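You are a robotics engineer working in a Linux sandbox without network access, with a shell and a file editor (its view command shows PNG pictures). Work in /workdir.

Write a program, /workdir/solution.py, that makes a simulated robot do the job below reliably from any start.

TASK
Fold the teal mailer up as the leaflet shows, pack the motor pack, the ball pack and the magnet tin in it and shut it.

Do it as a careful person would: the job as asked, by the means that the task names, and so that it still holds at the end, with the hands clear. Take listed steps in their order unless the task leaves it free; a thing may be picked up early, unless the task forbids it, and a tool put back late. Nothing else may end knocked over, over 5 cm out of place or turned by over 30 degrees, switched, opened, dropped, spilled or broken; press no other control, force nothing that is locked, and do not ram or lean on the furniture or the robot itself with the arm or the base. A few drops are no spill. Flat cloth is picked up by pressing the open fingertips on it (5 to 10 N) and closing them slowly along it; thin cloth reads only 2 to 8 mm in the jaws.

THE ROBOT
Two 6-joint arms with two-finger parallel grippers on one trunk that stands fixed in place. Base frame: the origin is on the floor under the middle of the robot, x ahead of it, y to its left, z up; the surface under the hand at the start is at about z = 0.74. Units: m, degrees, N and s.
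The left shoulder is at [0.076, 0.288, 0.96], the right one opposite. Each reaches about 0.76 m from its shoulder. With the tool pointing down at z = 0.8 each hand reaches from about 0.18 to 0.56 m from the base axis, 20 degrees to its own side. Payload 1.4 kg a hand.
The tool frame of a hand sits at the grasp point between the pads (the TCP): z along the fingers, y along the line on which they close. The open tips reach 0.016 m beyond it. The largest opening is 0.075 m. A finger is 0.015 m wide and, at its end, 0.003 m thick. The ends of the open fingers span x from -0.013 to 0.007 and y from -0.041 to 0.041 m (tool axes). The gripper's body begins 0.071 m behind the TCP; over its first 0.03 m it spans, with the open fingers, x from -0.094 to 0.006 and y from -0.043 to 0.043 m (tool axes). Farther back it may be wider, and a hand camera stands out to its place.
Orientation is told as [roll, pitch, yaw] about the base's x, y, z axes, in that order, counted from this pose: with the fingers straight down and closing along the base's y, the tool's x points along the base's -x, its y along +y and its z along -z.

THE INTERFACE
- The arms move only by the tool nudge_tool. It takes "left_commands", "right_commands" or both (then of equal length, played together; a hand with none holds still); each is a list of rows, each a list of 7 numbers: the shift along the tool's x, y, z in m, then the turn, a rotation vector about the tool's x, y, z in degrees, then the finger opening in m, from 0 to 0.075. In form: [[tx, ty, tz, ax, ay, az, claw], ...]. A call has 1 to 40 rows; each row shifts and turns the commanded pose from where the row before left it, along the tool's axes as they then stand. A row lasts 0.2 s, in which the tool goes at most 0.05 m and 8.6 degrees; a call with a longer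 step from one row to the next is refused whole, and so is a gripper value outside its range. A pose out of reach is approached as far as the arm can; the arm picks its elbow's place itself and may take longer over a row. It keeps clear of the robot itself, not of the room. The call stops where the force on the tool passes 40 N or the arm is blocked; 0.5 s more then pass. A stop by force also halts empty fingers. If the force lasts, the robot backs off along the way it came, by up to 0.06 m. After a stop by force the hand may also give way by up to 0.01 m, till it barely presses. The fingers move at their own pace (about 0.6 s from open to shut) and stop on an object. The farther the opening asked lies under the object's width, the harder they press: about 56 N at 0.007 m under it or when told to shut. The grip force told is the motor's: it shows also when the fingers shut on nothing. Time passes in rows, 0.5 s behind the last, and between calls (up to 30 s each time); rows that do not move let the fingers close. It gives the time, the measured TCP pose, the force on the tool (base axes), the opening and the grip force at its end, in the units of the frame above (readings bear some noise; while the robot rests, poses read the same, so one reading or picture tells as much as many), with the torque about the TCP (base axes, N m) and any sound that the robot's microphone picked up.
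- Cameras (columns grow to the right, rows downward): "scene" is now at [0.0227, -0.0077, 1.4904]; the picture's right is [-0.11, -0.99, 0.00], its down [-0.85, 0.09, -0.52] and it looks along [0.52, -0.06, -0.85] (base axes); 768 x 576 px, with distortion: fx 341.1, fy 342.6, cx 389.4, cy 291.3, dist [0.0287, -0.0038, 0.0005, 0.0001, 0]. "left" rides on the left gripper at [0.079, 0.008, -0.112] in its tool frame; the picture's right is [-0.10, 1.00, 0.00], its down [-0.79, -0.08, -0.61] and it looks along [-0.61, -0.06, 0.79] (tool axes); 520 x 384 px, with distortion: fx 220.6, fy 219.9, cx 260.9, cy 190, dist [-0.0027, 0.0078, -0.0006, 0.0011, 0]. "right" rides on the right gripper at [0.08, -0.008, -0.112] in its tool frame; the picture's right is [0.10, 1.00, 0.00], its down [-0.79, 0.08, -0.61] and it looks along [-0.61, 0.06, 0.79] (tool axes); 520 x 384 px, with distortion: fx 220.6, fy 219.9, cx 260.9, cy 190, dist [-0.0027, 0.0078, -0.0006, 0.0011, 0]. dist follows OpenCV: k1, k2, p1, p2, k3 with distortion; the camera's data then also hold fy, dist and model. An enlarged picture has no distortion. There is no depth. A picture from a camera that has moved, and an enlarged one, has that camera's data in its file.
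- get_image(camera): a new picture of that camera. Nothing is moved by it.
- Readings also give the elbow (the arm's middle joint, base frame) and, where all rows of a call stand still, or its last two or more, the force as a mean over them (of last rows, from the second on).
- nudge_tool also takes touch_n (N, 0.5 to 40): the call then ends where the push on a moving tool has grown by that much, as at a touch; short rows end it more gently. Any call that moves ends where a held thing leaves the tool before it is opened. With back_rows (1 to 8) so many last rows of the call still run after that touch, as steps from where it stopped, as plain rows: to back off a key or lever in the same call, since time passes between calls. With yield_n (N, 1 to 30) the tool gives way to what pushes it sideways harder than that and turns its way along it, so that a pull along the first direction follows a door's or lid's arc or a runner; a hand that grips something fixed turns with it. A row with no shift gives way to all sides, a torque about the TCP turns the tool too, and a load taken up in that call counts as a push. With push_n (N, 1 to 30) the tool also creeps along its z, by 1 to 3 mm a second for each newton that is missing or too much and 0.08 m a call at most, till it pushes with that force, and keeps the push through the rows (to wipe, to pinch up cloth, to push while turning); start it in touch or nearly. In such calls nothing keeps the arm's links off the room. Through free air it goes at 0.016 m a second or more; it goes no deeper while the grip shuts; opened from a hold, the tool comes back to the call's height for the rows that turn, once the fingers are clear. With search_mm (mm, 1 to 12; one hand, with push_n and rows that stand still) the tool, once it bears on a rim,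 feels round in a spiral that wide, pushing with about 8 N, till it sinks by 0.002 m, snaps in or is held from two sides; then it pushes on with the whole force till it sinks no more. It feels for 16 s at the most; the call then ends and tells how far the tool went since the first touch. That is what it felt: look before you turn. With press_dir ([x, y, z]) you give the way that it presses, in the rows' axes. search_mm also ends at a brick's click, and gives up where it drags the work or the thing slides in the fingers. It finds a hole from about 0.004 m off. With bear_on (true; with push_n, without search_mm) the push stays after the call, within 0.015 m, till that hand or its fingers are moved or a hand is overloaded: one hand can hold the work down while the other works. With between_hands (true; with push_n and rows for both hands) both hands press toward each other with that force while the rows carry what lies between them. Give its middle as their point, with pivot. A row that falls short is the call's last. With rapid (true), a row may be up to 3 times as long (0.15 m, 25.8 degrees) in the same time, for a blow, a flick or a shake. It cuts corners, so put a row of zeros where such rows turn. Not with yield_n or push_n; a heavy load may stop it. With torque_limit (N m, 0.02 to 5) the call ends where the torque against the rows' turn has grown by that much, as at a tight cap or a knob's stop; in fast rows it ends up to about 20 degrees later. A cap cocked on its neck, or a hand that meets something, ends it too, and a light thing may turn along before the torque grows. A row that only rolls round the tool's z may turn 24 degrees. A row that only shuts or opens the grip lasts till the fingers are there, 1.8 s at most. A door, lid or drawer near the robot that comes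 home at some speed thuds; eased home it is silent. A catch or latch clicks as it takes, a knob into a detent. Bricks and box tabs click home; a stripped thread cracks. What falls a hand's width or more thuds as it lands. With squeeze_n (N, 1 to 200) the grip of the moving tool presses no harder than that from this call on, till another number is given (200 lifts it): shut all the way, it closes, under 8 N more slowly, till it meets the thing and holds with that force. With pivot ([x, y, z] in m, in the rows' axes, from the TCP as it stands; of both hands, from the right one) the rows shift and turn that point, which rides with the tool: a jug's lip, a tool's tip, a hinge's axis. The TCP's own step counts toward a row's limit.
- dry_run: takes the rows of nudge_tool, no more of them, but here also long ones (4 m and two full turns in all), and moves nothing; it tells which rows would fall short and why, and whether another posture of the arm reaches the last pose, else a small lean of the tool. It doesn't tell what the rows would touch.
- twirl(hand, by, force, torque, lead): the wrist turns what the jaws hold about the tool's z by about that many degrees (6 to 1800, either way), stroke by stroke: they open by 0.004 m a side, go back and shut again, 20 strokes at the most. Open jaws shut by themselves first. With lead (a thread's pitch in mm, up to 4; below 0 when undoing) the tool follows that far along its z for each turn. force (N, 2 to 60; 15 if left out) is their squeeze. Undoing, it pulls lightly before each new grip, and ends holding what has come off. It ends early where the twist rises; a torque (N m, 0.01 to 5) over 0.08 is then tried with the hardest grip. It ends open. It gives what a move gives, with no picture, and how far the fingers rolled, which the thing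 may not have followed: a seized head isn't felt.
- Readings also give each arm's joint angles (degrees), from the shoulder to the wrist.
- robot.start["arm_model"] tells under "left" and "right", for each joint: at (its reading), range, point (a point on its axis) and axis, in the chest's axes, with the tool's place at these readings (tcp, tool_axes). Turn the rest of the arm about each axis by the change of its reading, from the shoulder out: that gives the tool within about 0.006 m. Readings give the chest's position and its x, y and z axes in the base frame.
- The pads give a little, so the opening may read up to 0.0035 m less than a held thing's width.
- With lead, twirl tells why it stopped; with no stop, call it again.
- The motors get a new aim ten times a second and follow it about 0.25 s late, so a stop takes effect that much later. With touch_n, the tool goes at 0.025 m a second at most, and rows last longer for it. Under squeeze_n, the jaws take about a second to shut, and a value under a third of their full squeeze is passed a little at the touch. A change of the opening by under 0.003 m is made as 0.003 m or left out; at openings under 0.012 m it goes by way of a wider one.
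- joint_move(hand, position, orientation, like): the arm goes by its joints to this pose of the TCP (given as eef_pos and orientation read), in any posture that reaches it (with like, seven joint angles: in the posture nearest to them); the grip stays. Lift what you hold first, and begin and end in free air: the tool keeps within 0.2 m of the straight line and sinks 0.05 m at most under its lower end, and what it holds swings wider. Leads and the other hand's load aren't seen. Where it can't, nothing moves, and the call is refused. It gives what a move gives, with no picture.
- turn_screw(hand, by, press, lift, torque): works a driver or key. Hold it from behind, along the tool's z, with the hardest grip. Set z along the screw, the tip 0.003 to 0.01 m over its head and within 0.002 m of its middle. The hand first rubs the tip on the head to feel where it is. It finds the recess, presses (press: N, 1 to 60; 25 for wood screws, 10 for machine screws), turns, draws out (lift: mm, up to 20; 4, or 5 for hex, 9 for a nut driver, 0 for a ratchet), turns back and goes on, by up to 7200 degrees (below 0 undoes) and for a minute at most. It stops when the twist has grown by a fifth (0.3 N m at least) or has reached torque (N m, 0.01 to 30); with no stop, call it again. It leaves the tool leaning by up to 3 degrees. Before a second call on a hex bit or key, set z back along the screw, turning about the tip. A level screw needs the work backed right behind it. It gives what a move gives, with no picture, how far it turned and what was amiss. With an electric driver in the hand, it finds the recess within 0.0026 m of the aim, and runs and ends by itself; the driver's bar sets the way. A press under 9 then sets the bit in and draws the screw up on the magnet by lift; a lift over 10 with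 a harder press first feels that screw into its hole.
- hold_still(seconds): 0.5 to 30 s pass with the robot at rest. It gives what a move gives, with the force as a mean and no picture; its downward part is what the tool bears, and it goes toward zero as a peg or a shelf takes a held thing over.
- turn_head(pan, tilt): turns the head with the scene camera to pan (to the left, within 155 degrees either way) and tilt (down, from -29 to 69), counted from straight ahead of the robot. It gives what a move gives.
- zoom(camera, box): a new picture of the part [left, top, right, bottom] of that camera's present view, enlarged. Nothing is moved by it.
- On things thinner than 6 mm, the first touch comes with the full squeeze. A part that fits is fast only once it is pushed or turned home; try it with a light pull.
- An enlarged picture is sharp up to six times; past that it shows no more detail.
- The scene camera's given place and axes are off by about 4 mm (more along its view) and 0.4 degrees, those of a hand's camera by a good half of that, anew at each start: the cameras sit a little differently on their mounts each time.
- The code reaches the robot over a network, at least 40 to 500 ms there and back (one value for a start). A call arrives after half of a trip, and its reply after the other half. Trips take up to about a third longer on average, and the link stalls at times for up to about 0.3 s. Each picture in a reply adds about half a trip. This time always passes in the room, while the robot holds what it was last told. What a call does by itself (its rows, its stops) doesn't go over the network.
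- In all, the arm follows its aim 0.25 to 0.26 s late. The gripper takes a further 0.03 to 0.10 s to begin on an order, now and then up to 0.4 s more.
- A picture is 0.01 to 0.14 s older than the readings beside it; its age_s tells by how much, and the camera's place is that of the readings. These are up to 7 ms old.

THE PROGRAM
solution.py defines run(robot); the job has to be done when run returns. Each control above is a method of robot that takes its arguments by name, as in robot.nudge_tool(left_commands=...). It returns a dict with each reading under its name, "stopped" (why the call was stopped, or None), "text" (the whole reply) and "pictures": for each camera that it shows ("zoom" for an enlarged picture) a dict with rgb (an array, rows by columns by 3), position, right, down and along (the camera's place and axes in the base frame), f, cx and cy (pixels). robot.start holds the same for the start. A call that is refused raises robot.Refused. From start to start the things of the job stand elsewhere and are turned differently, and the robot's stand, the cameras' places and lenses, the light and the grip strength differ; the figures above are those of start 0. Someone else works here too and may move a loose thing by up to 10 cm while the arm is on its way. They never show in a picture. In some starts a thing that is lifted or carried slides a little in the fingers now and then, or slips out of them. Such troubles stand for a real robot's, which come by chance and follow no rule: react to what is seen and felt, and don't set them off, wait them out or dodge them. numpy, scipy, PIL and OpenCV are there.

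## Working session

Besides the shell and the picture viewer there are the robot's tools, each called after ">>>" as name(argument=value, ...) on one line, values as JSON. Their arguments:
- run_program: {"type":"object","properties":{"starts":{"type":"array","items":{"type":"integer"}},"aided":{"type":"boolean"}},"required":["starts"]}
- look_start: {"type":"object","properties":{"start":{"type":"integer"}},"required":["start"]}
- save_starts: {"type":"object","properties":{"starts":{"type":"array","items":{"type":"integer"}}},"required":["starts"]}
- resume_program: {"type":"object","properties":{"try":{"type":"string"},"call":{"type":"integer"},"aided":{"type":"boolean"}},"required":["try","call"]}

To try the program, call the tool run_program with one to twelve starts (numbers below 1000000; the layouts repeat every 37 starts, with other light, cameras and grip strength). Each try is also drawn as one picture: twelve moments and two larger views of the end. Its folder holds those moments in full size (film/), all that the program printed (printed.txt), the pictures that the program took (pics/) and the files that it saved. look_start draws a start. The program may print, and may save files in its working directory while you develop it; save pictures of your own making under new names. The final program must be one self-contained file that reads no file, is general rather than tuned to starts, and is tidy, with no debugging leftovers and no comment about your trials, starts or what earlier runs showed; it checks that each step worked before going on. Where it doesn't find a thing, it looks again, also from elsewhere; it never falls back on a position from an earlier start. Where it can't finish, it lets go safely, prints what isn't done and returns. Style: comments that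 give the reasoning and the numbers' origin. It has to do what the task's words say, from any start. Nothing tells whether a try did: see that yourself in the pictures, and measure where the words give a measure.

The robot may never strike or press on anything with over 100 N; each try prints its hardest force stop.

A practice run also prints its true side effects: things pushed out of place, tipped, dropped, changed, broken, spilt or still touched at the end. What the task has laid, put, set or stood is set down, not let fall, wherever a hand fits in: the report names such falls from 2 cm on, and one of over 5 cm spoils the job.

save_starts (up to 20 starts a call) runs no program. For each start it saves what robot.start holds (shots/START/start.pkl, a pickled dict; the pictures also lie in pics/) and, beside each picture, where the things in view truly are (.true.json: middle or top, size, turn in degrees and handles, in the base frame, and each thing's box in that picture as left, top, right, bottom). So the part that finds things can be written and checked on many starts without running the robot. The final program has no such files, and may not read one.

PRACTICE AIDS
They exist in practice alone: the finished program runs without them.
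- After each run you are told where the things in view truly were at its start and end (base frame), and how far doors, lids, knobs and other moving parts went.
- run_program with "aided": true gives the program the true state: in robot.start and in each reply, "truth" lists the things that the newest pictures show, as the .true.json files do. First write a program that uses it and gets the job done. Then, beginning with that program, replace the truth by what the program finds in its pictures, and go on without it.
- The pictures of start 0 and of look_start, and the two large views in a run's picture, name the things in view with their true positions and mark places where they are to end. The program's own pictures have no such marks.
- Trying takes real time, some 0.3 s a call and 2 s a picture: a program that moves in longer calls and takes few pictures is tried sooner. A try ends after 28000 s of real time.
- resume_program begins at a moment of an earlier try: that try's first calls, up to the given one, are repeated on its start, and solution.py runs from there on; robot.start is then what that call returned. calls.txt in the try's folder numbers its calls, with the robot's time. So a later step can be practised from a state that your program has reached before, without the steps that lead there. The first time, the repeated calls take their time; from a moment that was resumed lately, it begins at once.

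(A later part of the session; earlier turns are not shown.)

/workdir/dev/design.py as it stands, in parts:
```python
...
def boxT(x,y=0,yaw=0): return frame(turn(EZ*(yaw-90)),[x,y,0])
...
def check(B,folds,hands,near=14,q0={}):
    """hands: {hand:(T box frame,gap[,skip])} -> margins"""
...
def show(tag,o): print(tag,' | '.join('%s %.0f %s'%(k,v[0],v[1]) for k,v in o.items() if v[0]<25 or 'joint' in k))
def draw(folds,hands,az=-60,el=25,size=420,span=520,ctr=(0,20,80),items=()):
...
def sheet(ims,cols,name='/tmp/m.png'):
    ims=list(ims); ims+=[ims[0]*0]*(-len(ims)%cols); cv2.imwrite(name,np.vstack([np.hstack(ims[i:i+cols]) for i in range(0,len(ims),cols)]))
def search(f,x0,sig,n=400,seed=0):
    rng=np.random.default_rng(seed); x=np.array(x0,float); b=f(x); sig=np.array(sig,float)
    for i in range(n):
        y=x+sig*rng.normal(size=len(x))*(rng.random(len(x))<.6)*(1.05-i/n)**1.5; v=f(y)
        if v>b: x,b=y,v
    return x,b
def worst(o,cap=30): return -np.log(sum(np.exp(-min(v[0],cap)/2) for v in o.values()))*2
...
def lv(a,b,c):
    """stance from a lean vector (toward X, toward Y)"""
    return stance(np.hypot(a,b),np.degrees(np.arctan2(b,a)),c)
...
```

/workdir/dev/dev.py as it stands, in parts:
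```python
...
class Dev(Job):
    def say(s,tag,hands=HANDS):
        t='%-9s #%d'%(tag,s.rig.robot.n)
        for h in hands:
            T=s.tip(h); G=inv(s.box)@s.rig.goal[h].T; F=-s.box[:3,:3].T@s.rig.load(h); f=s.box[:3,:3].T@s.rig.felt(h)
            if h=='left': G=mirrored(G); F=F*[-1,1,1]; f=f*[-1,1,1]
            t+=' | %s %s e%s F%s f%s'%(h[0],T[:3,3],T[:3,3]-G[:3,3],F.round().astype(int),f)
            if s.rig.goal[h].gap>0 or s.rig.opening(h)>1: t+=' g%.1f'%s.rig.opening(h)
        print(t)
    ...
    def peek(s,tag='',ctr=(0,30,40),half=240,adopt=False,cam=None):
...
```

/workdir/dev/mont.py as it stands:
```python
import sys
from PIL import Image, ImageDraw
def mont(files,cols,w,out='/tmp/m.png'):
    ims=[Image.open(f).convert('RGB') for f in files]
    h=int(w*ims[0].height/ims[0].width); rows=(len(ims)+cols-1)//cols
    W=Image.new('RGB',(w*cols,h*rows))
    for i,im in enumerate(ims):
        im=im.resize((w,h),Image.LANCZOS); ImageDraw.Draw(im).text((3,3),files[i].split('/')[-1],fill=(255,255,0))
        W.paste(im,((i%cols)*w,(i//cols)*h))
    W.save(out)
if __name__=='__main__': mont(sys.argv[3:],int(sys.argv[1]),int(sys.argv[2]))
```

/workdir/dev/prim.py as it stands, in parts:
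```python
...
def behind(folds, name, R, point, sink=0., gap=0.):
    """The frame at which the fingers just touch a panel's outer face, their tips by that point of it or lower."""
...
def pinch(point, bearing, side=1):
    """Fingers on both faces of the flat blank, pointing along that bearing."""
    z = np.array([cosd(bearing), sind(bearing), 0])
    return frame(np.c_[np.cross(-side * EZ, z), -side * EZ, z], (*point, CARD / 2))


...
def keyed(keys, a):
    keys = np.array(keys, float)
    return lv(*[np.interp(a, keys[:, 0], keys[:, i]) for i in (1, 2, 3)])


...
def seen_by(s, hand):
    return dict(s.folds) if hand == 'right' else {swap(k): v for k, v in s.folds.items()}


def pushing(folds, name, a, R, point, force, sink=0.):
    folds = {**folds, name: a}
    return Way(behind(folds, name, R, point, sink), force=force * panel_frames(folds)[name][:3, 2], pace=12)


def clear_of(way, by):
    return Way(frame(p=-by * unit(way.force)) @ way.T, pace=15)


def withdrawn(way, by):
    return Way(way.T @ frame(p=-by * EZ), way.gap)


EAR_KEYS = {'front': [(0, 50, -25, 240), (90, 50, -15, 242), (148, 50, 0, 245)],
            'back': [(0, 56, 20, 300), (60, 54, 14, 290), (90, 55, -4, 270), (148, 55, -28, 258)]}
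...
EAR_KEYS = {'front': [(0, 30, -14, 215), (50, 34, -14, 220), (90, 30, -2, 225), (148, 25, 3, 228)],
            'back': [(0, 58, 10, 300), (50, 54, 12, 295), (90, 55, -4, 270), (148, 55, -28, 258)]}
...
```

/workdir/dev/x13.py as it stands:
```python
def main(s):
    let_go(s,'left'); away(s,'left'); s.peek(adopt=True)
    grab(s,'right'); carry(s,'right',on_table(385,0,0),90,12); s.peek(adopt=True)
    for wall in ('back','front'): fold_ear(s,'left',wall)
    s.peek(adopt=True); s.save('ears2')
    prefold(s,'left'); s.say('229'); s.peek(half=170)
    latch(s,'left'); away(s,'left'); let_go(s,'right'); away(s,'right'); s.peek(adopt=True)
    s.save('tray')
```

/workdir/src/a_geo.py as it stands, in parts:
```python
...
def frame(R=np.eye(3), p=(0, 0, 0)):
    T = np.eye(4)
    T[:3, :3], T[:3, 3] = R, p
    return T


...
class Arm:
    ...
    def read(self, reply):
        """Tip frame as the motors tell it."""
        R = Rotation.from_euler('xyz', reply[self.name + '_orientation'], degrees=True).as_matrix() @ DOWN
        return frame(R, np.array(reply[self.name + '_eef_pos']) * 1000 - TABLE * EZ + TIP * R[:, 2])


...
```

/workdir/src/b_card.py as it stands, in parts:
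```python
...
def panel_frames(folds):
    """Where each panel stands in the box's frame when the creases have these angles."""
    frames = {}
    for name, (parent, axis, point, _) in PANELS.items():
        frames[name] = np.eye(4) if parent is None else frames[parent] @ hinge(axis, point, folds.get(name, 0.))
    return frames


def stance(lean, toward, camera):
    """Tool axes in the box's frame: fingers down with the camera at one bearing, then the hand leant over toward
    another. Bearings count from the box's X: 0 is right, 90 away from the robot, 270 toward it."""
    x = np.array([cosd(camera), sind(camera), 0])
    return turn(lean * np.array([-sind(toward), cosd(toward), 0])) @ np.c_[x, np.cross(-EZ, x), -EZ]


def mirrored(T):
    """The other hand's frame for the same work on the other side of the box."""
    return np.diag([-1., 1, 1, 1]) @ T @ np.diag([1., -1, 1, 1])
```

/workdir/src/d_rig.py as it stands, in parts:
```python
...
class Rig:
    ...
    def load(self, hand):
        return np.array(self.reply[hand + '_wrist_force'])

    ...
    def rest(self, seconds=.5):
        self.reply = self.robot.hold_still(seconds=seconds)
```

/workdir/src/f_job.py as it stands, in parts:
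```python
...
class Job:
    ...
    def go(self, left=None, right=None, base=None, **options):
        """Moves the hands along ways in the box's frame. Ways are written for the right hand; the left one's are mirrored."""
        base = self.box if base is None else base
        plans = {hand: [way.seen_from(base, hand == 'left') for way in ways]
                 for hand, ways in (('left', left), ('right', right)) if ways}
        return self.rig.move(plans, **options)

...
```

View /workdir/runs/055_start19/film.png

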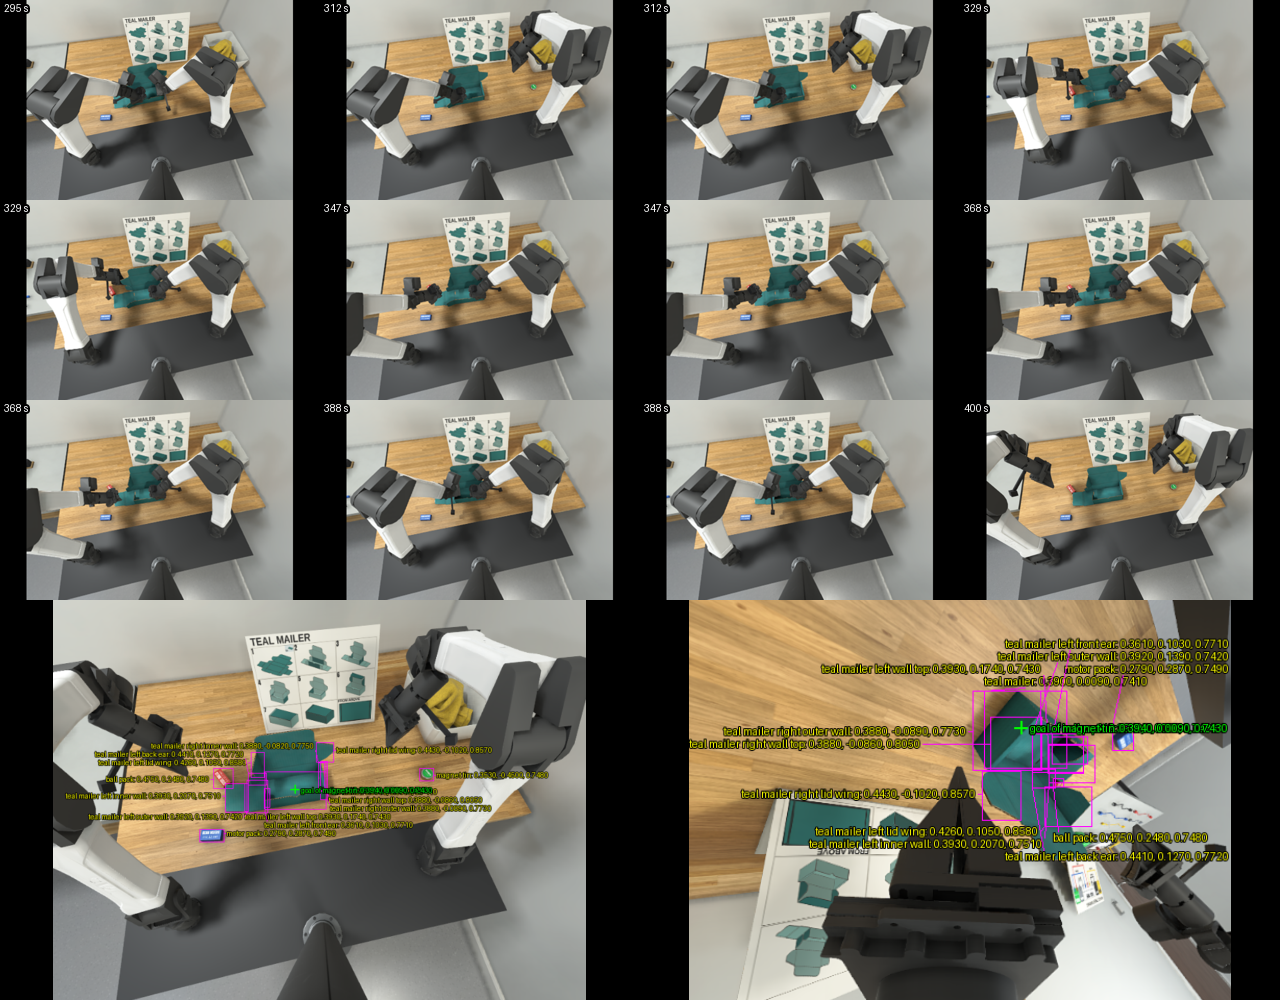

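```bash
cd /workdir && cat > /tmp/ear.py <<'E'
exec(open('/workdir/dev/design.py').read())
B=boxT(385)
H=mirrored(panel_frames({'front':90})['front']@pinch((45,-82),125))
base={'front':90,'back':91,'right front ear':-15,'right back ear':-28,'left front ear':-15,'left back ear':-28}
ims=[]
for a in (-28,0,20,30,40,50,60,90):
    name='right back ear'; f={**base,name:a}
    T=behind(f,name,keyed(EAR_KEYS['back'],a),(134,80))
    o=check(B,f,{'left':(H,2,('front',)),'right':(T,0,(name,))}); show('%d %s'%(a,T[:3,3]),{k:v for k,v in o.items() if k[0]!='l'})
    ims.append(draw(f,{'right':(T,0)},az=-90,el=89,size=300,span=360,ctr=(120,40,60)))
sheet(ims,4)
E
python3 /tmp/ear.py
```

```text
-28 [119.7  90.1  28.1] r joint 25 J5 [ 6 48 99 11 40 -4] | r card 22 right wing [ -2  43 -87]
0 [134.   67.2  27.7] r joint 27 J5 [  4  40 118 -10  42  -1]
20 [134.6  48.2  27.4] r joint 27 J5 [  5  37 124 -14  42  -7] | r card 22 right wing [-56  20 -60] | r table 22 
30 [132.   39.7  27.3] r joint 28 J5 [  6  35 127 -16  43  -9] | r card 14 right wing [-67  20 -60] | r table 19 
40 [128.   32.2  27.1] r joint 33 J5 [  9  31 133 -22  48 -17] | r card 2 right wing [-94  23 -68] | r table 16 
50 [122.9  26.   27. ] r joint 36 J3 [ 13  28 139 -29  53 -26] | r card 2 right wing [-87 -21 -64] | r table 17 
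60 [120.7  23.3  27. ] r joint 32 J3 [ 17  26 143 -34  59 -35] | r card 15 right wing [-86 -43 -87] | r table 20 
90 [103.7  14.6  26.8] r joint 36 J3 [ 25  23 139 -19  68 -53]
```

View /tmp/m.png

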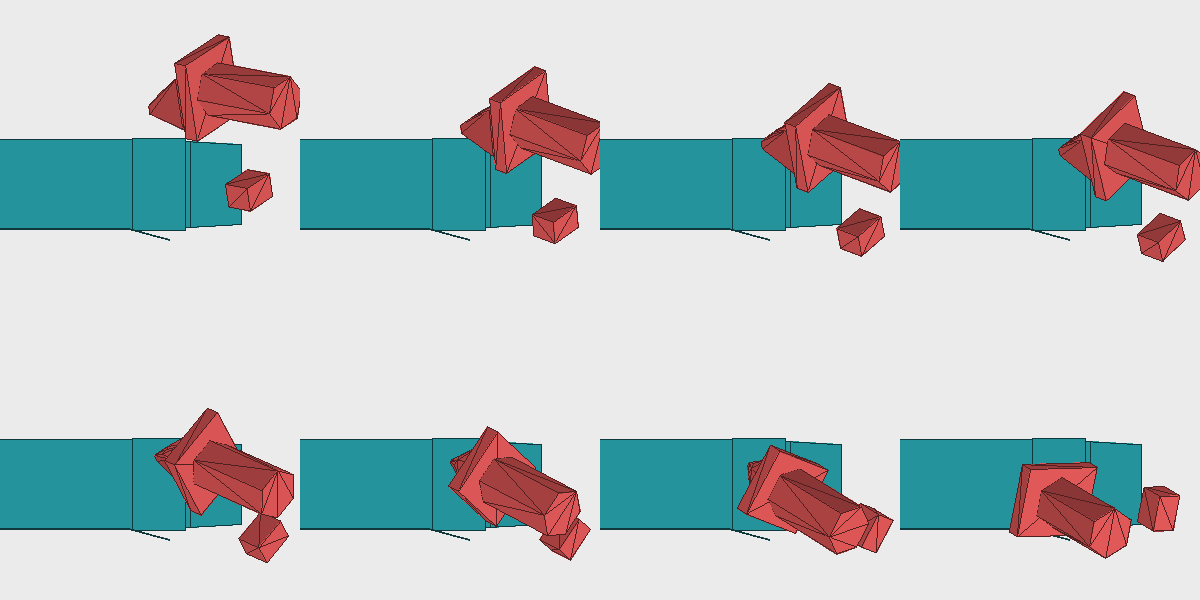

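```bash
cd /workdir && cat > /tmp/ear.py <<'E'
exec(open('/workdir/dev/design.py').read())
B=boxT(385)
H=mirrored(panel_frames({'front':90})['front']@pinch((45,-82),125))
base={'front':90,'back':91,'right front ear':-15,'right back ear':-28,'left front ear':-15,'left back ear':-28}
def ev(wall,a,x,folds,Z=80):
    name=f'right {wall} ear'; f={**folds,name:a}
    T=behind(f,name,lv(*x[:3]),(130,Z if wall=='back' else -Z))
    o=check(B,f,{'left':(H,2,('front',)),'right':(T,0,(name,))})
    o['r table']=(o['r table'][0]+5,'')
    return {k:v for k,v in o.items() if k[0]!='l'}
for a in ([60,90] if sys.argv[1]=='a' else [110,148]):
    print(a)
    for c in range(240,371,20):
        best=max((worst(ev('back',a,(p,q,c),base)),p,q) for p in range(28,70,8) for q in range(-45,1,9))
        show('  %d %s'%(c,np.round(best)),ev('back',a,(*best[1:],c),base))
E
python3 /tmp/ear.py a > /tmp/a.txt & python3 /tmp/ear.py b; wait; cat /tmp/a.txt
```

```text
110
  240 [ 21.  44. -36.] r joint 31 J3 [ 14  39 144 -53  60  59] | r card 21 right wing [-69  43 -87]
  260 [ 18.  60. -27.] r joint 25 J5 [  9  46 135 -52  40  44] | r card 18 right wing [-61  43 -87]
  280 [ 10.  68. -18.] r joint 14 J5 [  7  48 129 -43  29  26] | r card 11 right wing [-58  18 -56] | r table 14 
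  300 [  8.  28. -45.] r joint 28 J3 [ 31  28 147 -47  90   2] | r card 8 front [  6  24 -72] | r table 24 
  320 [ 12.  36. -36.] r joint 31 J3 [ 27  27 144 -40  76 -16] | r card 12 right wing [-94 -43 -87]
  340 [ 14.  44. -27.] r joint 33 J3 [ 23  27 142 -35  63 -35] | r card 14 right front ear [  6  43 -87]
  360 [ 18.  28. -18.] r joint 45 J3 [ 30  25 130  -5  75 -56] | r card 18 right wing [  6 -43 -87]
148
  240 [  8.  60. -36.] r joint 16 J4 [ 12  53 137 -72  46  69] | r card 8 right front ear [  48   -9 -115] | r table 21 
  260 [  4.  68. -27.] r joint 20 J5 [ 10  54 131 -65  35  53] | r card 4 back [-28   6 -24] | r table 16 
  280 [ 1. 68. -9.] r joint 12 J5 [  9  49 118 -24  27  22] | r card 1 back [-32   7 -28] | r table 24 
  300 [  2.  28. -45.] r joint 33 J3 [ 33  30 142 -44  91   3] | r card 2 right front ear [  38    0 -106] | r table 24 
  320 [  2.  28. -45.] r joint 33 J3 [ 36  30 142 -45  93 -16] | r card 2 front [  6  34 -87] | r table 23  | arms 19 fing-body
  340 [  3.  28. -36.] r joint 38 J3 [ 36  28 137 -30  88 -34] | r card 3 front [  6  43 -87] | arms 11 fing-body
  360 [ 15.  36. -27.] r joint 39 J3 [ 31  28 136 -27  75 -53] | r card 15 right front ear [ -2  43 -87]
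60
  240 [ 27.  44. -27.] r joint 37 J5 [  7  36 135 -30  52  50]
  260 [ 26.  44. -36.] r joint 32 J3 [  9  35 143 -47  56  35]
  280 [ 19.  60. -18.] r joint 19 J5 [  4  42 127 -23  34  13]
  300 [14. 60.  0.] r joint 15 J5 [  5  47 106  18  30 -19] | r card 16 right wing [-52  18 -56]
  320 [ 10.  28. -45.] r joint 26 J3 [ 27  27 149 -49  86 -21] | r card 10 right front ear [  6  43 -87] | r table 23 
  340 [ 23.  36. -36.] r joint 28 J3 [ 22  26 147 -42  73 -40] | r card 24 right front ear [  6  43 -87]
  360 [ 26.  44. -27.] r joint 30 J3 [ 18  27 145 -35  59 -60]
90
  240 [ 26.  44. -36.] r joint 31 J3 [ 11  38 144 -52  58  57]
  260 [ 23.  52. -36.] r joint 29 J4 [ 10  41 144 -59  51  41] | r card 23 right wing [-72  20 -60]
  280 [ 12.  36. -45.] r joint 25 J3 [ 22  32 150 -58  76  20] | r card 14 right wing [-94   0 -68] | r table 13 
  300 [ 12.  28. -45.] r joint 27 J3 [ 29  27 148 -48  88   0] | r card 12 right front ear [  6  24 -76] | r table 24 
  320 [ 15.  36. -36.] r joint 29 J3 [ 25  26 146 -41  75 -18] | r card 15 right front ear [  6  43 -87]
  340 [ 16.  44. -27.] r joint 32 J3 [ 21  27 143 -34  61 -37] | r card 16 right wing [-86 -43 -87]
  360 [ 23.  28. -27.] r joint 35 J3 [ 30  23 140 -20  80 -57] | r card 23 right front ear [-11  43 -87]
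```

```bash
cd /workdir && cat >> dev/prim.py <<'E'


EAR_KEYS = {'front': [(-28, 45, -9, 0), (90, 47, -13, 0), (120, 45, -5, 0), (148, 35, 10, 8)],
            'behind': [(-30, 52, -10, -90), (30, 50, -20, -100), (60, 46, -28, -112), (105, 44, -36, -120)],
            'back': [(30, 50, -30, 10), (60, 42, -27, 2), (90, 32, -25, 0), (120, 32, -22, 0), (148, 35, -26, -4)]}


def push_ear(s, hand, wall, keys, first, top, back, wait):
    name, folds = f'right {wall} ear', seen_by(s, hand)
    point = (131, 80 if wall == 'back' else -80)
    way = lambda a, f: pushing(folds, name, a, keyed(EAR_KEYS[keys], a), point, f)
    start = clear_of(way(first, 1), 10)
    s.go(**{hand: [withdrawn(start, 70), start]}); s.say('by', [hand])
    s.go(**{hand: [way(a, np.interp(a - first, [0, 12, 146], [.5, 2.6, 2.2])) for a in np.linspace(first, top, int((top - first) / 8))]})
    s.say('ear', [hand]); s.rig.rest(wait); s.peek()
    s.go(**{hand: [way(a, f) for a, f in zip(np.linspace(top, back, 7), np.linspace(2, 0, 7))] + [withdrawn(way(back, 0), 80)]})
    s.peek(adopt=True)


def fold_ears(s, hand):
    push_ear(s, hand, 'back', 'behind', s.folds[hand + ' back ear'], 105, 45, 5)
    push_ear(s, hand, 'back', 'back', 45, 147, 75, 9)
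    push_ear(s, hand, 'front', 'front', s.folds[hand + ' front ear'], 147, 70, 9)
E
cat > /tmp/ear.py <<'E'
exec(open('/workdir/dev/design.py').read())
B=boxT(385)
H=mirrored(panel_frames({'front':90})['front']@pinch((45,-82),125))
base={'front':90,'back':91,'right front ear':-15,'right back ear':-28,'left front ear':-15,'left back ear':-28}
for wall,keys,rng,fo in (('back','behind',range(-28,106,19),{}),('back','back',range(35,149,16),{}),('front','front',range(-15,149,18),{'right back ear':90})):
  for a in rng:
    name=f'right {wall} ear'; f={**base,**fo,name:a}
    T=behind(f,name,keyed(EAR_KEYS[keys],a),(131,80 if wall=='back' else -80))
    o=check(B,f,{'left':(H,2,('front',)),'right':(T,0,(name,))}); show('%s %d %s'%(keys,a,T[:3,3]),{k:v for k,v in o.items() if k[0]!='l'})
E
python3 /tmp/ear.py; sed -i "s/for wall in ('back','front'): fold_ear(s,'left',wall)/fold_ears(s,'left')/" dev/x13.py; ./mk x13 runs/054_start19/side.state && python3 dev/dry.py
```

```text
behind -28 [117.7  87.6  28.1] r joint 25 J5 [ 5 50 98 12 40 15] | r card 21 right wing [  6  43 -87]
behind -9 [128.3  73.2  27.8] r joint 26 J5 [  4  46 106   5  41  18]
behind 10 [132.2  57.3  27.6] r joint 27 J5 [  3  43 115  -4  42  22]
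behind 29 [130.2  42.9  27.3] r joint 28 J5 [  4  40 123 -13  43  27]
behind 48 [124.7  31.8  27.1] r joint 32 J5 [  5  37 131 -25  47  37]
behind 67 [115.4  23.1  27. ] r joint 37 J5 [  7  36 138 -36  52  46]
behind 86 [103.4  18.1  26.9] r joint 33 J3 [ 10  37 142 -45  55  52]
behind 105 [90.  17.6 26.9] r joint 31 J3 [ 13  38 144 -53  60  58] | r card 25 right wing [-69  43 -87]
back 35 [134.8  47.7  27.4] r joint 30 J3 [ 13  31 145 -43  53 -69] | r table 17 
back 51 [129.2  34.9  27.2] r joint 30 J3 [ 17  27 145 -37  58 -65]
back 67 [120.6  25.3  27. ] r joint 31 J3 [ 21  25 144 -31  65 -61]
back 83 [110.6  19.2  26.9] r joint 33 J3 [ 26  23 142 -24  72 -58]
back 99 [98.3 16.6 26.9] r joint 37 J3 [ 29  24 138 -19  75 -56] | r card 23 right front ear [ -2  43 -87]
back 115 [86.6 17.7 26.9] r joint 40 J3 [ 30  25 135 -16  75 -55] | r card 20 right front ear [  6  43 -87]
back 131 [75.4 22.9 27. ] r joint 41 J3 [ 31  26 134 -18  75 -52] | r card 17 right front ear [  6  43 -87]
back 147 [67.4 30.  27.1] r joint 41 J3 [ 31  27 134 -23  75 -49] | r card 15 right front ear [  6  43 -87] | arms 24 fing-fing
front -15 [127.8 -70.8  27.5] r joint 23 J3 [ 18  15 152 -14  51 -62]
front 3 [131.1 -55.6  27.5] r joint 26 J3 [ 16  17 149 -13  50 -64]
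front 21 [130.1 -44.9  27.5] r joint 28 J3 [ 16  18 147 -13  50 -64]
front 39 [126.  -35.   27.5] r joint 30 J3 [ 16  20 145 -14  50 -63]
front 57 [118.9 -26.6  27.5] r joint 31 J3 [ 17  21 144 -15  51 -62]
front 75 [109.2 -20.5  27.5] r joint 32 J3 [ 19  22 143 -17  51 -60] | r card 20 front [-35   9 -32]
front 93 [ 98.3 -17.8  27.5] r joint 34 J3 [ 20  23 141 -17  52 -58] | r card 19 front [-33  10 -36]
front 111 [ 88.9 -17.8  27.5] r joint 37 J5 [ 22  25 135  -8  52 -59] | r card 18 right back ear [ -1  -5 -16]
front 129 [ 79.  -20.6  27.5] r joint 37 J5 [ 24  27 126   7  52 -62] | r card 17 right back ear [  0  -9 -32]
front 147 [ 69.2 -27.7  27.5] r joint 39 J5 [ 27  33 113  25  54 -68] | r card 16 right back ear [  6 -12 -40]
dry done
```

>>> resume_program(try="runs/054_start19", call=153, aided=true)

```text
start 19: the program ran to its end; ended at 415 s after 48 calls; force stops 0; side effects: none; picture: runs/056_start19/film.png
truly, at the start (base frame, m): teal mailer middle [0.336, -0.001, 0.741], turned -78.0 degrees; motor pack middle [0.279, 0.287, 0.749], turned -99.0 degrees; teal mailer inside top [0.34, 0.0, 0.743], turned -78.0 degrees; ball pack middle [0.417, 0.238, 0.748], turned 21.0 degrees; magnet tin middle [0.353, -0.45, 0.748], turned -162.0 degrees; teal mailer right outer wall middle [0.363, -0.128, 0.741], turned to -0.0 degrees (shut 90.0, open 0.0); teal mailer right front ear middle [0.278, -0.135, 0.741], turned to -0.0 degrees (shut 90.0, open 0.0); teal mailer right wall top middle [0.37, -0.162, 0.741], turned to 0.0 degrees (shut 90.0, open 0.0); teal mailer right inner wall middle [0.377, -0.196, 0.741], turned to 0.0 degrees (shut 90.0, open 0.0); teal mailer front wall middle [0.252, -0.019, 0.741], turned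 to 0.0 degrees (shut 90.0, open 0.0); teal mailer right back ear middle [0.443, -0.1, 0.741], turned to 0.0 degrees (shut 90.0, open 0.0); teal mailer back wall middle [0.419, 0.017, 0.741], turned to -0.0 degrees (shut 90.0, open 0.0); teal mailer left outer wall middle [0.308, 0.126, 0.741], turned to -0.0 degrees (shut 90.0, open 0.0); teal mailer left wall top middle [0.301, 0.16, 0.741], turned to 0.0 degrees (shut 90.0, open 0.0); teal mailer left inner wall middle [0.294, 0.194, 0.741], turned to 0.0 degrees (shut 90.0, open 0.0); teal mailer left front ear middle [0.229, 0.097, 0.741], turned to -0.0 degrees (shut 90.0, open 0.0)
truly, at the end (base frame, m): teal mailer middle [0.384, 0.004, 0.741], turned -90.0 degrees; motor pack middle [0.279, 0.287, 0.749], turned -99.0 degrees; teal mailer inside top [0.388, 0.004, 0.743], turned -90.0 degrees; ball pack middle [0.47, 0.247, 0.748], turned 25.0 degrees; magnet tin middle [0.353, -0.45, 0.748], turned -162.0 degrees; teal mailer left lid wing middle [0.439, 0.114, 0.857], turned to 0.1 degrees (shut 90.0, open 0.0); teal mailer right lid wing middle [0.438, -0.106, 0.857], turned to 1.2 degrees (shut 90.0, open 0.0); teal mailer left wall top middle [0.384, 0.099, 0.805], turned to 81.3 degrees (shut 90.0, open 0.0); teal mailer right wall top middle [0.384, -0.091, 0.805], turned to 79.2 degrees (shut 90.0, open 0.0); teal mailer left outer wall middle [0.384, 0.103, 0.773], turned to 89.6 degrees (shut 90.0, open 0.0); teal mailer right outer wall middle [0.384, -0.094, 0.773], turned to 89.6 degrees (shut 90.0, open 0.0); teal mailer left front ear middle [0.353, 0.099, 0.772], turned to 89.5 degrees (shut 90.0, open 0.0); teal mailer left inner wall middle [0.384, 0.095, 0.775], turned to 98.0 degrees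 (shut 90.0, open 0.0); teal mailer right inner wall middle [0.384, -0.087, 0.775], turned to 100.1 degrees (shut 90.0, open 0.0); teal mailer left back ear middle [0.414, 0.099, 0.772], turned to 89.5 degrees (shut 90.0, open 0.0); teal mailer right back ear middle [0.414, -0.091, 0.772], turned to 89.5 degrees (shut 90.0, open 0.0)
truly, parts that move: teal mailer right outer wall turns from 90 (shut) to 0 (open) degrees: -0 at the start, -0 to 89.6 on the way, 89.6 at the end; teal mailer right front ear turns from 90 (shut) to 0 (open) degrees: -0 at the start, -0 to 89.5 on the way, 89.5 at the end; teal mailer right wall top turns from 90 (shut) to 0 (open) degrees: 0 at the start, 0 to 79.3 on the way, 79.2 at the end; teal mailer right inner wall turns from 90 (shut) to 0 (open) degrees: 0 at the start, 0 to 100.1 on the way, 100.1 at the end; teal mailer front wall turns from 90 (shut) to 0 (open) degrees: 0 at the start, 0 to 90.2 on the way, 89.6 at the end; teal mailer right back ear turns from 90 (shut) to 0 (open) degrees: 0 at the start, 0 to 89.5 on the way, 89.5 at the end; teal mailer back wall turns from 90 (shut) to 0 (open) degrees: -0 at the start, -0 to 89.2 on the way, 89.2 at the end; teal mailer left outer wall turns from 90 (shut) to 0 (open) degrees: -0 at the start, -0.1 to 89.9 on the way, 89.6 at the end
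  ~ box d=[ 2. -1. -0.] tilt 0 LFE -15 LBE -26 LO 0 LI 0 RBE 90 RW 1 RO 90 RT 79 RI 100
grab      #159 | r [ 43.4 -53.6  31.1] e[-1.6  0.3  1.6] F[-1  2  0] f[-1.5  0.1 -2.6] g2.7
carry     #162 | r [ 46.9 -54.6  27.6] e[ 1.9 -0.6 -1.9] F[ 1 -2 -9] f[ -1.5   0.  -12.4] g3.0
  ~ box d=[-0.1 -0.6  0.2] tilt 0 F 90 B 88 LFE -15 RBE 90 RW 1 RO 90 RT 79 RI 100
by        #164 | l [114.3  97.2  25.5] e[ 0.  -0.1 -0.7] F[ 1  6 -1] f[0.8 0.  0.4]
ear       #165 | l [87.5 19.6 29.2] e[-2.5  0.7  0.6] F[-3  2 -2] f[ 4.6 -1.6  3.6]
  ~ box d=[-0. -1. -0.] tilt 0 F 90 LFE -15 LBE 108 RBE 90 RO 90 RT 79 RI 100
  ~ box d=[-0. -1. -0.] tilt 0 F 90 LFE -15 LBE 62 RBE 90 RO 90 RT 79 RI 100
by        #170 | l [138.9  49.   26.7] e[-0.6  0.5 -1. ] F[-1  3 -2] f[ 4.  -2.9  6.3]
ear       #171 | l [63.3 36.4 30.8] e[-4.   5.   2.6] F[-1  0 -2] f[ 2.7 -3.2  8.1]
  ~ box d=[ 0.  0. -0.] tilt 0 F 90 B 89 LFE -15 LBE 156 RBE 90 RO 90 RT 79 RI 100
  ~ box d=[ 0.  0. -0.] tilt 0 F 90 LFE -15 LBE 93 RBE 90 RO 90 RT 79 RI 100
by        #176 | l [124.4 -81.6  27.2] e[-1.  -1.5 -0.4] F[-1  0 -3] f[ 3.  -0.6  4.6]
ear       #177 | l [ 68.3 -30.7  26.8] e[-0.9 -3.2 -0.6] F[-5  3 -2] f[ 0.3 -0.7  2. ]
  ~ box d=[ 4.1  3.9 -2. ] tilt 0 F 90 B 89 LFE 154 LBE 93 RBE 90 RO 90 RT 79 RI 100
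  ~ box d=[ 3.   1.9 -1. ] tilt 0 F 90 B 89 LFE 92 RBE 90 RO 90 RT 79 RI 100
  ~ box d=[ 0.  0. -0.] tilt 0 F 90 B 89 LFE 92 RBE 90 RO 90 RT 79 RI 100
SAVED ears2 at call 182
229       #186 | l [78.7 -5.6 36.9] e[-2.3  0.4  0.1] F[ 1  0 -4] f[ 0.3  0.8 -1.7] g37.8 | r [ 49.9 -55.5  25.7] e[ 4.9 -1.5 -3.8] F[ 1 -1 -9] f[ -1.5  -0.1 -10.6] g2.7
  ~ box d=[ 4.  0. -1.] tilt 0 F 90 LFE 92 LBE 92 LO 89 LT 98 LI 40 RBE 90 RO 90 RT 79 RI 100
shut      #189 | l [89.8 -1.3 19.5] e[-5.   4.7  1.5] F[ 5 -1 -5] f[ 0.2 -2.   3.8] g8.4
  ~ box d=[ 7.  1. -1.] tilt 0 F 89 LFE 90 LBE 90 LO 90 LT 72 LI 108 RBE 90 RO 90 RT 79 RI 100
   !! 192 heard: click, click
down      #192 | l [90.1 -2.  10.6] e[-4.7  4.   0.6] F[  1   2 -13] f[ 0.6 -1.8 -7.8] g9.2
  ~ box d=[ 7.  1. -1.] tilt 0 F 89 LFE 90 LBE 90 LO 90 LT 81 LI 99 RBE 90 RO 90 RT 79 RI 100
  ~ box d=[ 0.  0. -0.] tilt 0 LFE 90 LBE 90 LO 90 LT 81 LI 98 RBE 90 RW 1 RO 90 RT 79 RI 100
SAVED tray at call 201
```

```bash
cd /workdir
python3 - <<'E'
import json,glob
names=set()
for s in range(20):
    th={}
    for f in glob.glob(f'/workdir/shots/{s}/pics/*.true.json'):
        d=json.load(open(f))
        for t in [v for v in d.values() if isinstance(v,list)][0]:
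            th[t['name']]=t
    out=[]
    for n,t in th.items():
        if n.startswith('teal mailer ') or 'centre' not in t: continue
        names.add(n); out.append('%s(%d,%d,%d)'%(n.split()[0][:5],t['centre'][0]*1000,t['centre'][1]*1000,t.get('yaw',0)))
    print(s,' '.join(sorted(out)))
print(names)
E
python3 dev/mont.py 4 400 $(for i in 0 1 2 3 4 5 6 7 8 9 10 11; do echo shots/$i/pics/000_scene.png; done)
```

```text
0 ball(551,199,-28) magne(491,-429,140) motor(436,158,-73) teal(476,-97,-110)
1 ball(568,270,172) magne(558,-366,-84) motor(447,256,61) teal(441,-81,-127)
2 ball(371,392,-96) magne(375,-258,42) motor(279,411,140) teal(329,126,-77)
3 ball(487,226,96) magne(431,-411,149) motor(397,244,-112) teal(462,-77,-118)
4 ball(581,216,-151) magne(507,-452,-129) motor(461,246,147) teal(412,-24,-104)
5 ball(446,282,-17) magne(370,-382,-37) motor(314,300,-179) teal(346,-131,-116)
6 ball(473,265,164) magne(396,-403,25) motor(340,275,1) teal(361,-106,-83)
7 ball(378,264,63) magne(336,-356,111) motor(288,257,-108) teal(319,-38,-65)
8 ball(500,264,3) magne(457,-380,27) motor(368,263,98) teal(471,-128,-61)
9 ball(513,239,-109) magne(422,-421,-165) motor(365,208,6) teal(421,-79,-132)
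10 ball(539,246,-30) magne(491,-409,-66) motor(436,247,51) teal(465,-90,-69)
11 ball(583,295,151) magne(511,-415,-178) motor(444,244,-64) teal(454,-161,-97)
12 ball(485,259,-81) magne(427,-404,-65) motor(350,332,130) teal(350,-79,-60)
13 ball(541,446,-173) magne(505,-257,171) motor(439,361,13) teal(477,69,-51)
14 ball(576,269,-80) magne(480,-382,-168) motor(442,228,168) teal(439,-84,-82)
15 ball(372,395,-21) magne(344,-302,-139) motor(284,374,-171) teal(318,-10,-77)
16 ball(538,325,117) magne(438,-264,77) motor(406,326,81) teal(420,22,-75)
17 ball(525,331,49) magne(502,-205,65) motor(370,365,-125) teal(436,21,-101)
18 ball(484,407,-22) magne(429,-231,-116) motor(370,356,-95) teal(463,40,-119)
19 ball(417,238,21) magne(353,-450,-162) motor(279,287,-99) teal(336,-1,-78)
{'teal mailer', 'magnet tin', 'motor pack', 'ball pack'}
```

View /tmp/m.png

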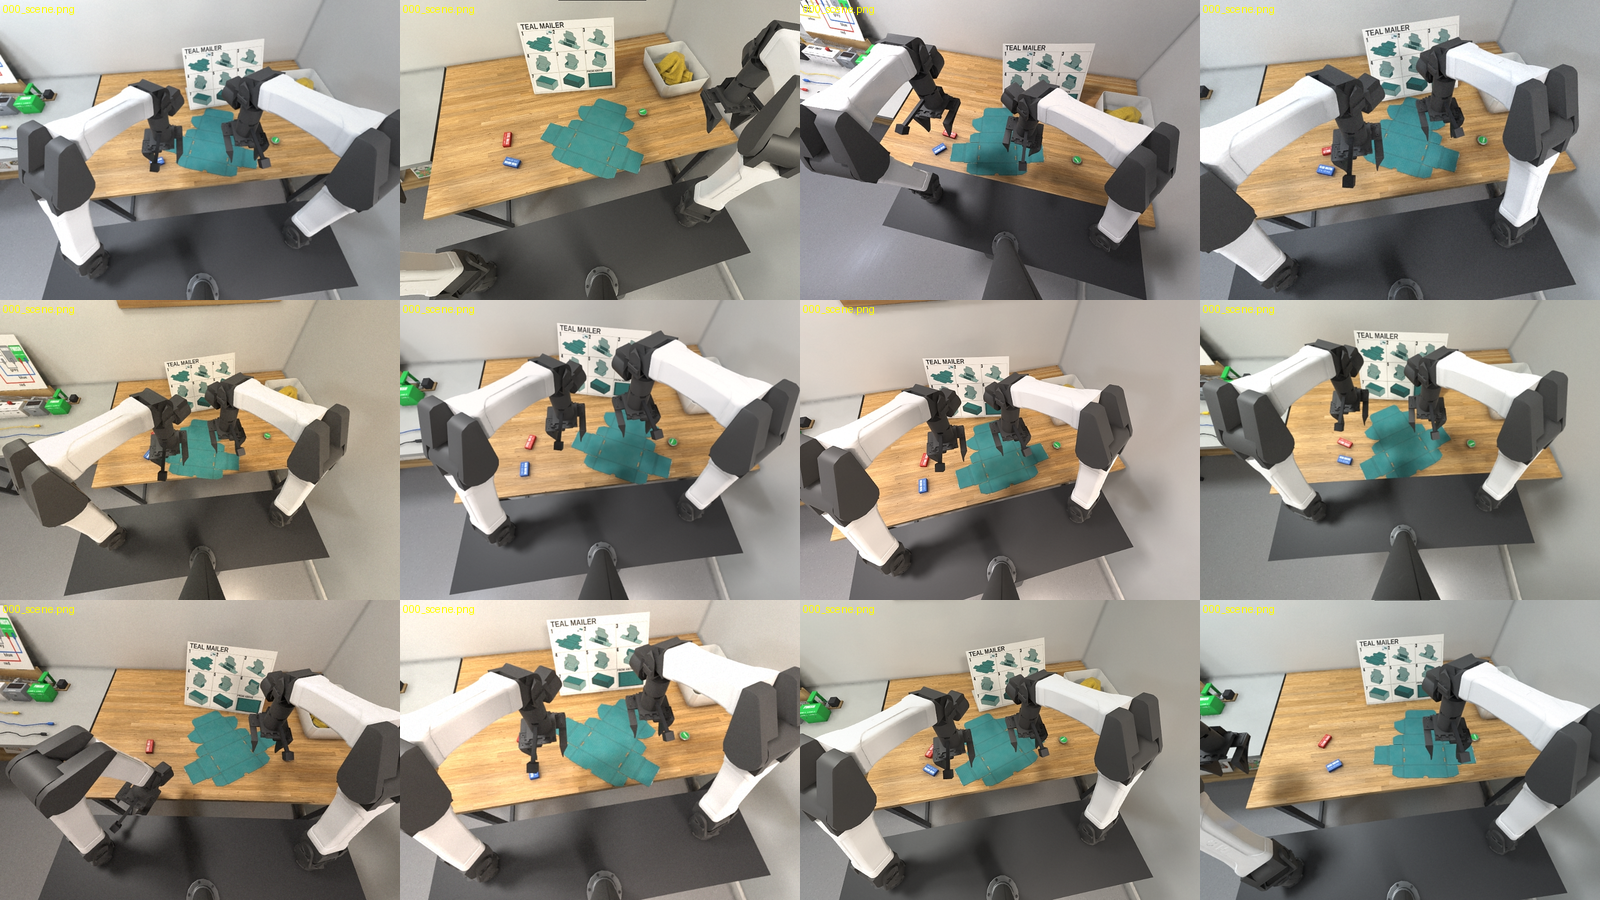

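```bash
cd /workdir && cat > /tmp/g.py <<'E'
exec(open('/workdir/dev/design.py').read())
print(ARMS['right'].limits.T)
I=boxT(0)
for lean in (32,0):
  print('lean',lean,'camera bearings',list(range(180,451,15)))
  for x,y in ((280,250),(280,410),(370,400),(440,160),(450,260),(540,200),(540,450),(580,290),(640,300)):
    r=[]
    for c in range(180,451,15):
        o=check(I,{},{'right':(frame(stance(lean,c,c),(y,x,5)),50)})
        r.append(min(o['r joint'][0],o['r body'][0]))
    print((x,y),np.clip(r,-9,99).astype(int))
tray={'front':90,'back':90}
for sd in ('left','right'): tray.update({sd+' '+k:v for k,v in {'front ear':90,'back ear':90,'outer':90,'top':80,'inner':100}.items()})
for xc in (385,420,450):
  for X in (44,0,-46):
    for lean,Y in ((28,-6),(32,-2),(36,4)):
        show('%d X%d l%d'%(xc,X,lean),check(boxT(xc),tray,{'right':(frame(stance(lean,270,270),(X,Y,8)),44)},near=20))
E
python3 /tmp/g.py
```

```text
[[-148.  -88.    2.  -88.    2. -118.]
 [ 173.  118.  175.   88.  178.  118.]]
lean 32 camera bearings [180, 195, 210, 225, 240, 255, 270, 285, 300, 315, 330, 345, 360, 375, 390, 405, 420, 435, 450]
(280, 250) [-7 13 26  8 13  9  3  3  7 10 15 21 25  8 -9 -9 -9 -9 -9]
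(280, 410) [26 20 15 11 10  9 13 17 23 30 15  0 -9 -9 -9 -9 -9 -9 -9]
(370, 400) [36 42 36 32 29 28 30 33 38 44 29 12 -9 -9 -9 -9 -9 -9 -9]
(440, 160) [-9 12 29 44 48 54 50 49 49 51 52 47 42 24  7 -9 -9 -9 -9]
(450, 260) [11 28 44 48 51 47 45 45 48 52 47 42 24  7 -9 -9 -9 -9 -9]
(540, 200) [ 6 23 41 46 52 59 67 73 64 56 49 45 33 16  0 -9 -9 -9 -9]
(540, 450) [40 46 51 59 67 72 64 56 50 45 34 17 -9 -9 -9 -9 -9 -9 -9]
(580, 290) [10 32 45 50 57 65 69 66 58 51 46 35 14 -9 -9 -9 -9 -9 -9]
(640, 300) [-9 -9  6 34 45 50 52 50 45 34  7 -9 -9 -9 -9 -9 -9 -9 -9]
lean 0 camera bearings [180, 195, 210, 225, 240, 255, 270, 285, 300, 315, 330, 345, 360, 375, 390, 405, 420, 435, 450]
(280, 250) [26 30 33 35 37 38 39 39 39 38 36 34 32 29 21  6 -9 -9 -9]
(280, 410) [39 41 43 44 45 44 44 42 40 38 35 26 11 -9 -9 -9 -9 -9 -9]
(370, 400) [52 55 54 54 53 53 53 54 55 56 47 32 17  2 -9 -9 -9 -9 -9]
(440, 160) [13 28 43 44 43 41 41 40 40 41 42 43 45 39 24  9 -9 -9 -9]
(450, 260) [28 43 47 45 44 43 43 43 43 44 45 47 40 25  9 -9 -9 -9 -9]
(540, 200) [21 29 26 22 18 14  7  4 10 16 20 24 28 29 14 -2 -9 -9 -9]
(540, 450) [22 16 -1  1  1  0  1  0  7 18 23 27 15  0 -9 -9 -9 -9 -9]
(580, 290) [20 10  1 -9 -9 -8 -9 -9  0 -9  1  5 19 18  3 -9 -9 -9 -9]
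(640, 300) [-9 -9 -9 -9 -9 -9 -9 -9 -9 -9 -9 -9 -9 -9 -9 -9 -9 -9 -9]
385 X44 l28 r joint 56 J5 [ 43  34 115  10 109  40] | r card 1 right inner [  6 -45 -68]
385 X44 l32 r joint 53 J5 [ 44  34 117   5 112  39] | r card 0 right inner [  6 -46 -72]
385 X44 l36 r joint 51 J5 [ 45  34 120  -1 114  39] | r card 0 right inner [  1 -46 -72] | r table 24 
385 X0 l28 r joint 55 J5 [ 48  40 105  16 110  44] | r card 7 lid [-94  45 -68]
385 X0 l32 r joint 52 J5 [ 49  39 108  11 113  44] | r card 7 front [  6 -46 -76] | r body 23 fore
385 X0 l36 r joint 49 J5 [ 49  39 110   6 116  43] | r card 7 front [  6 -22 -80] | r table 24  | r body 21 fore
385 X-46 l28 r joint 53 J5 [ 52  46  92  23 112  48] | r card 0 left inner [  6  45 -68] | r body 23 fore
385 X-46 l32 r joint 50 J5 [ 53  45  95  19 115  48] | r card 0 left top [  6  46 -72] | r body 19 fore
385 X-46 l36 r joint 47 J5 [ 53  45  98  14 118  47] | r card 0 left top [  1  46 -72] | r table 24  | r body 16 fore
420 X44 l28 r joint 58 J5 [ 40  38 107  12 107  36] | r card 1 right inner [  6 -45 -68]
420 X44 l32 r joint 55 J5 [ 41  38 110   7 110  36] | r card 0 right inner [  6 -46 -72]
420 X44 l36 r joint 52 J5 [ 41  37 113   1 113  35] | r card 0 right inner [  1 -46 -72] | r table 24 
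420 X0 l28 r joint 56 J5 [ 44  44  97  18 109  41] | r card 7 lid [-94  45 -68]
420 X0 l32 r joint 53 J5 [ 45  43 101  13 112  40] | r card 7 front [  6 -46 -76]
420 X0 l36 r joint 50 J5 [ 46  42 103   8 115  40] | r card 7 front [  6 -22 -80] | r table 24 
420 X-46 l28 r joint 54 J5 [ 48  50  85  26 111  45] | r card 0 left inner [  6  45 -68]
420 X-46 l32 r joint 51 J5 [ 49  49  88  21 114  44] | r card 0 left top [  6  46 -72]
420 X-46 l36 r joint 48 J5 [ 50  48  91  15 117  44] | r card 0 left top [  1  46 -72] | r table 24 
450 X44 l28 r joint 59 J5 [ 37  42 100  15 106  34] | r card 1 right inner [  6 -45 -68]
450 X44 l32 r joint 56 J5 [ 38  41 104   9 109  33] | r card 0 right inner [  6 -46 -72]
450 X44 l36 r joint 54 J5 [ 38  41 107   3 111  33] | r card 0 right inner [  1 -46 -72] | r table 24 
450 X0 l28 r joint 57 J5 [ 42  47  90  21 108  38] | r card 7 lid [-94  45 -68]
450 X0 l32 r joint 54 J5 [ 42  46  94  15 111  38] | r card 7 front [  6 -46 -76]
450 X0 l36 r joint 51 J5 [ 43  46  97  10 114  37] | r card 7 front [  6 -22 -80] | r table 24 
450 X-46 l28 r joint 55 J5 [ 46  54  77  28 110  42] | r card 0 left inner [  6  45 -68]
450 X-46 l32 r joint 52 J5 [ 46  53  81  23 113  42] | r card 0 left top [  6  46 -72]
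450 X-46 l36 r joint 50 J5 [ 47  52  84  17 115  41] | r card 0 left top [  1  46 -72] | r table 24 
```

```bash
cd /workdir && cat > /tmp/g.py <<'E'
exec(open('/workdir/dev/design.py').read())
tray={'front':90,'back':90}
for sd in ('left','right'): tray.update({sd+' '+k:v for k,v in {'front ear':90,'back ear':90,'outer':90,'top':80,'inner':100}.items()})
for X,gap in ((48,48),(40,36),(0,40)):
  for c in (270,290,315,340,360):
    f=lambda x:check(boxT(385),tray,{'right':(frame(stance(x[0],c,c),(X,x[1],9)),gap)},near=20)
    x,b=max((search(lambda x:f(x)['r card'][0],x0,[6,6],n=50) for x0 in ([30,0],[10,-5])),key=lambda r:r[1])
    show('X%d cam%d %s'%(X,c,x),{k:v for k,v in f(x).items() if 'card' in k})
E
python3 /tmp/g.py; ls runs/056_start19/pics | tail -3; python3 dev/mont.py 2 520 shots/1/pics/000_left.png runs/054_start19/pics/186_right.png
```

```text
X48 cam270 [30.  0.] r card 0 right top [-11 -44 -60]
X48 cam290 [30.  0.] r card 0 front [  6  47 -68]
X48 cam315 [30.  0.] r card 0 front [  6  42 -56]
X48 cam340 [30.  0.] r card 0 front [  6  44 -60]
X48 cam360 [10.  -2.5] r card 7 front [  6  44 -60]
X40 cam270 [30.8 -2.1] r card 8 right inner [  6 -42 -72]
X40 cam290 [30.  0.] r card 0 lid [-87 -39 -64]
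X40 cam315 [30.  0.] r card 0 front [  6  39 -64]
X40 cam340 [30.  0.] r card 0 lid [-94 -41 -68]
X40 cam360 [ 7.3 -2.9] r card 12 front [  6  38 -60]
X0 cam270 [32.6  0.9] r card 9 lid [-94  43 -68]
X0 cam290 [30.  0.] r card 0 lid [-87 -41 -64]
X0 cam315 [30.  0.] r card 0 lid [-76 -41 -64]
X0 cam340 [30.  0.] r card 0 front [  6  43 -68]
X0 cam360 [ 7.1 -2.4] r card 11 front [  6  40 -60]
238_zoom.png
247_zoom.json
247_zoom.png
```

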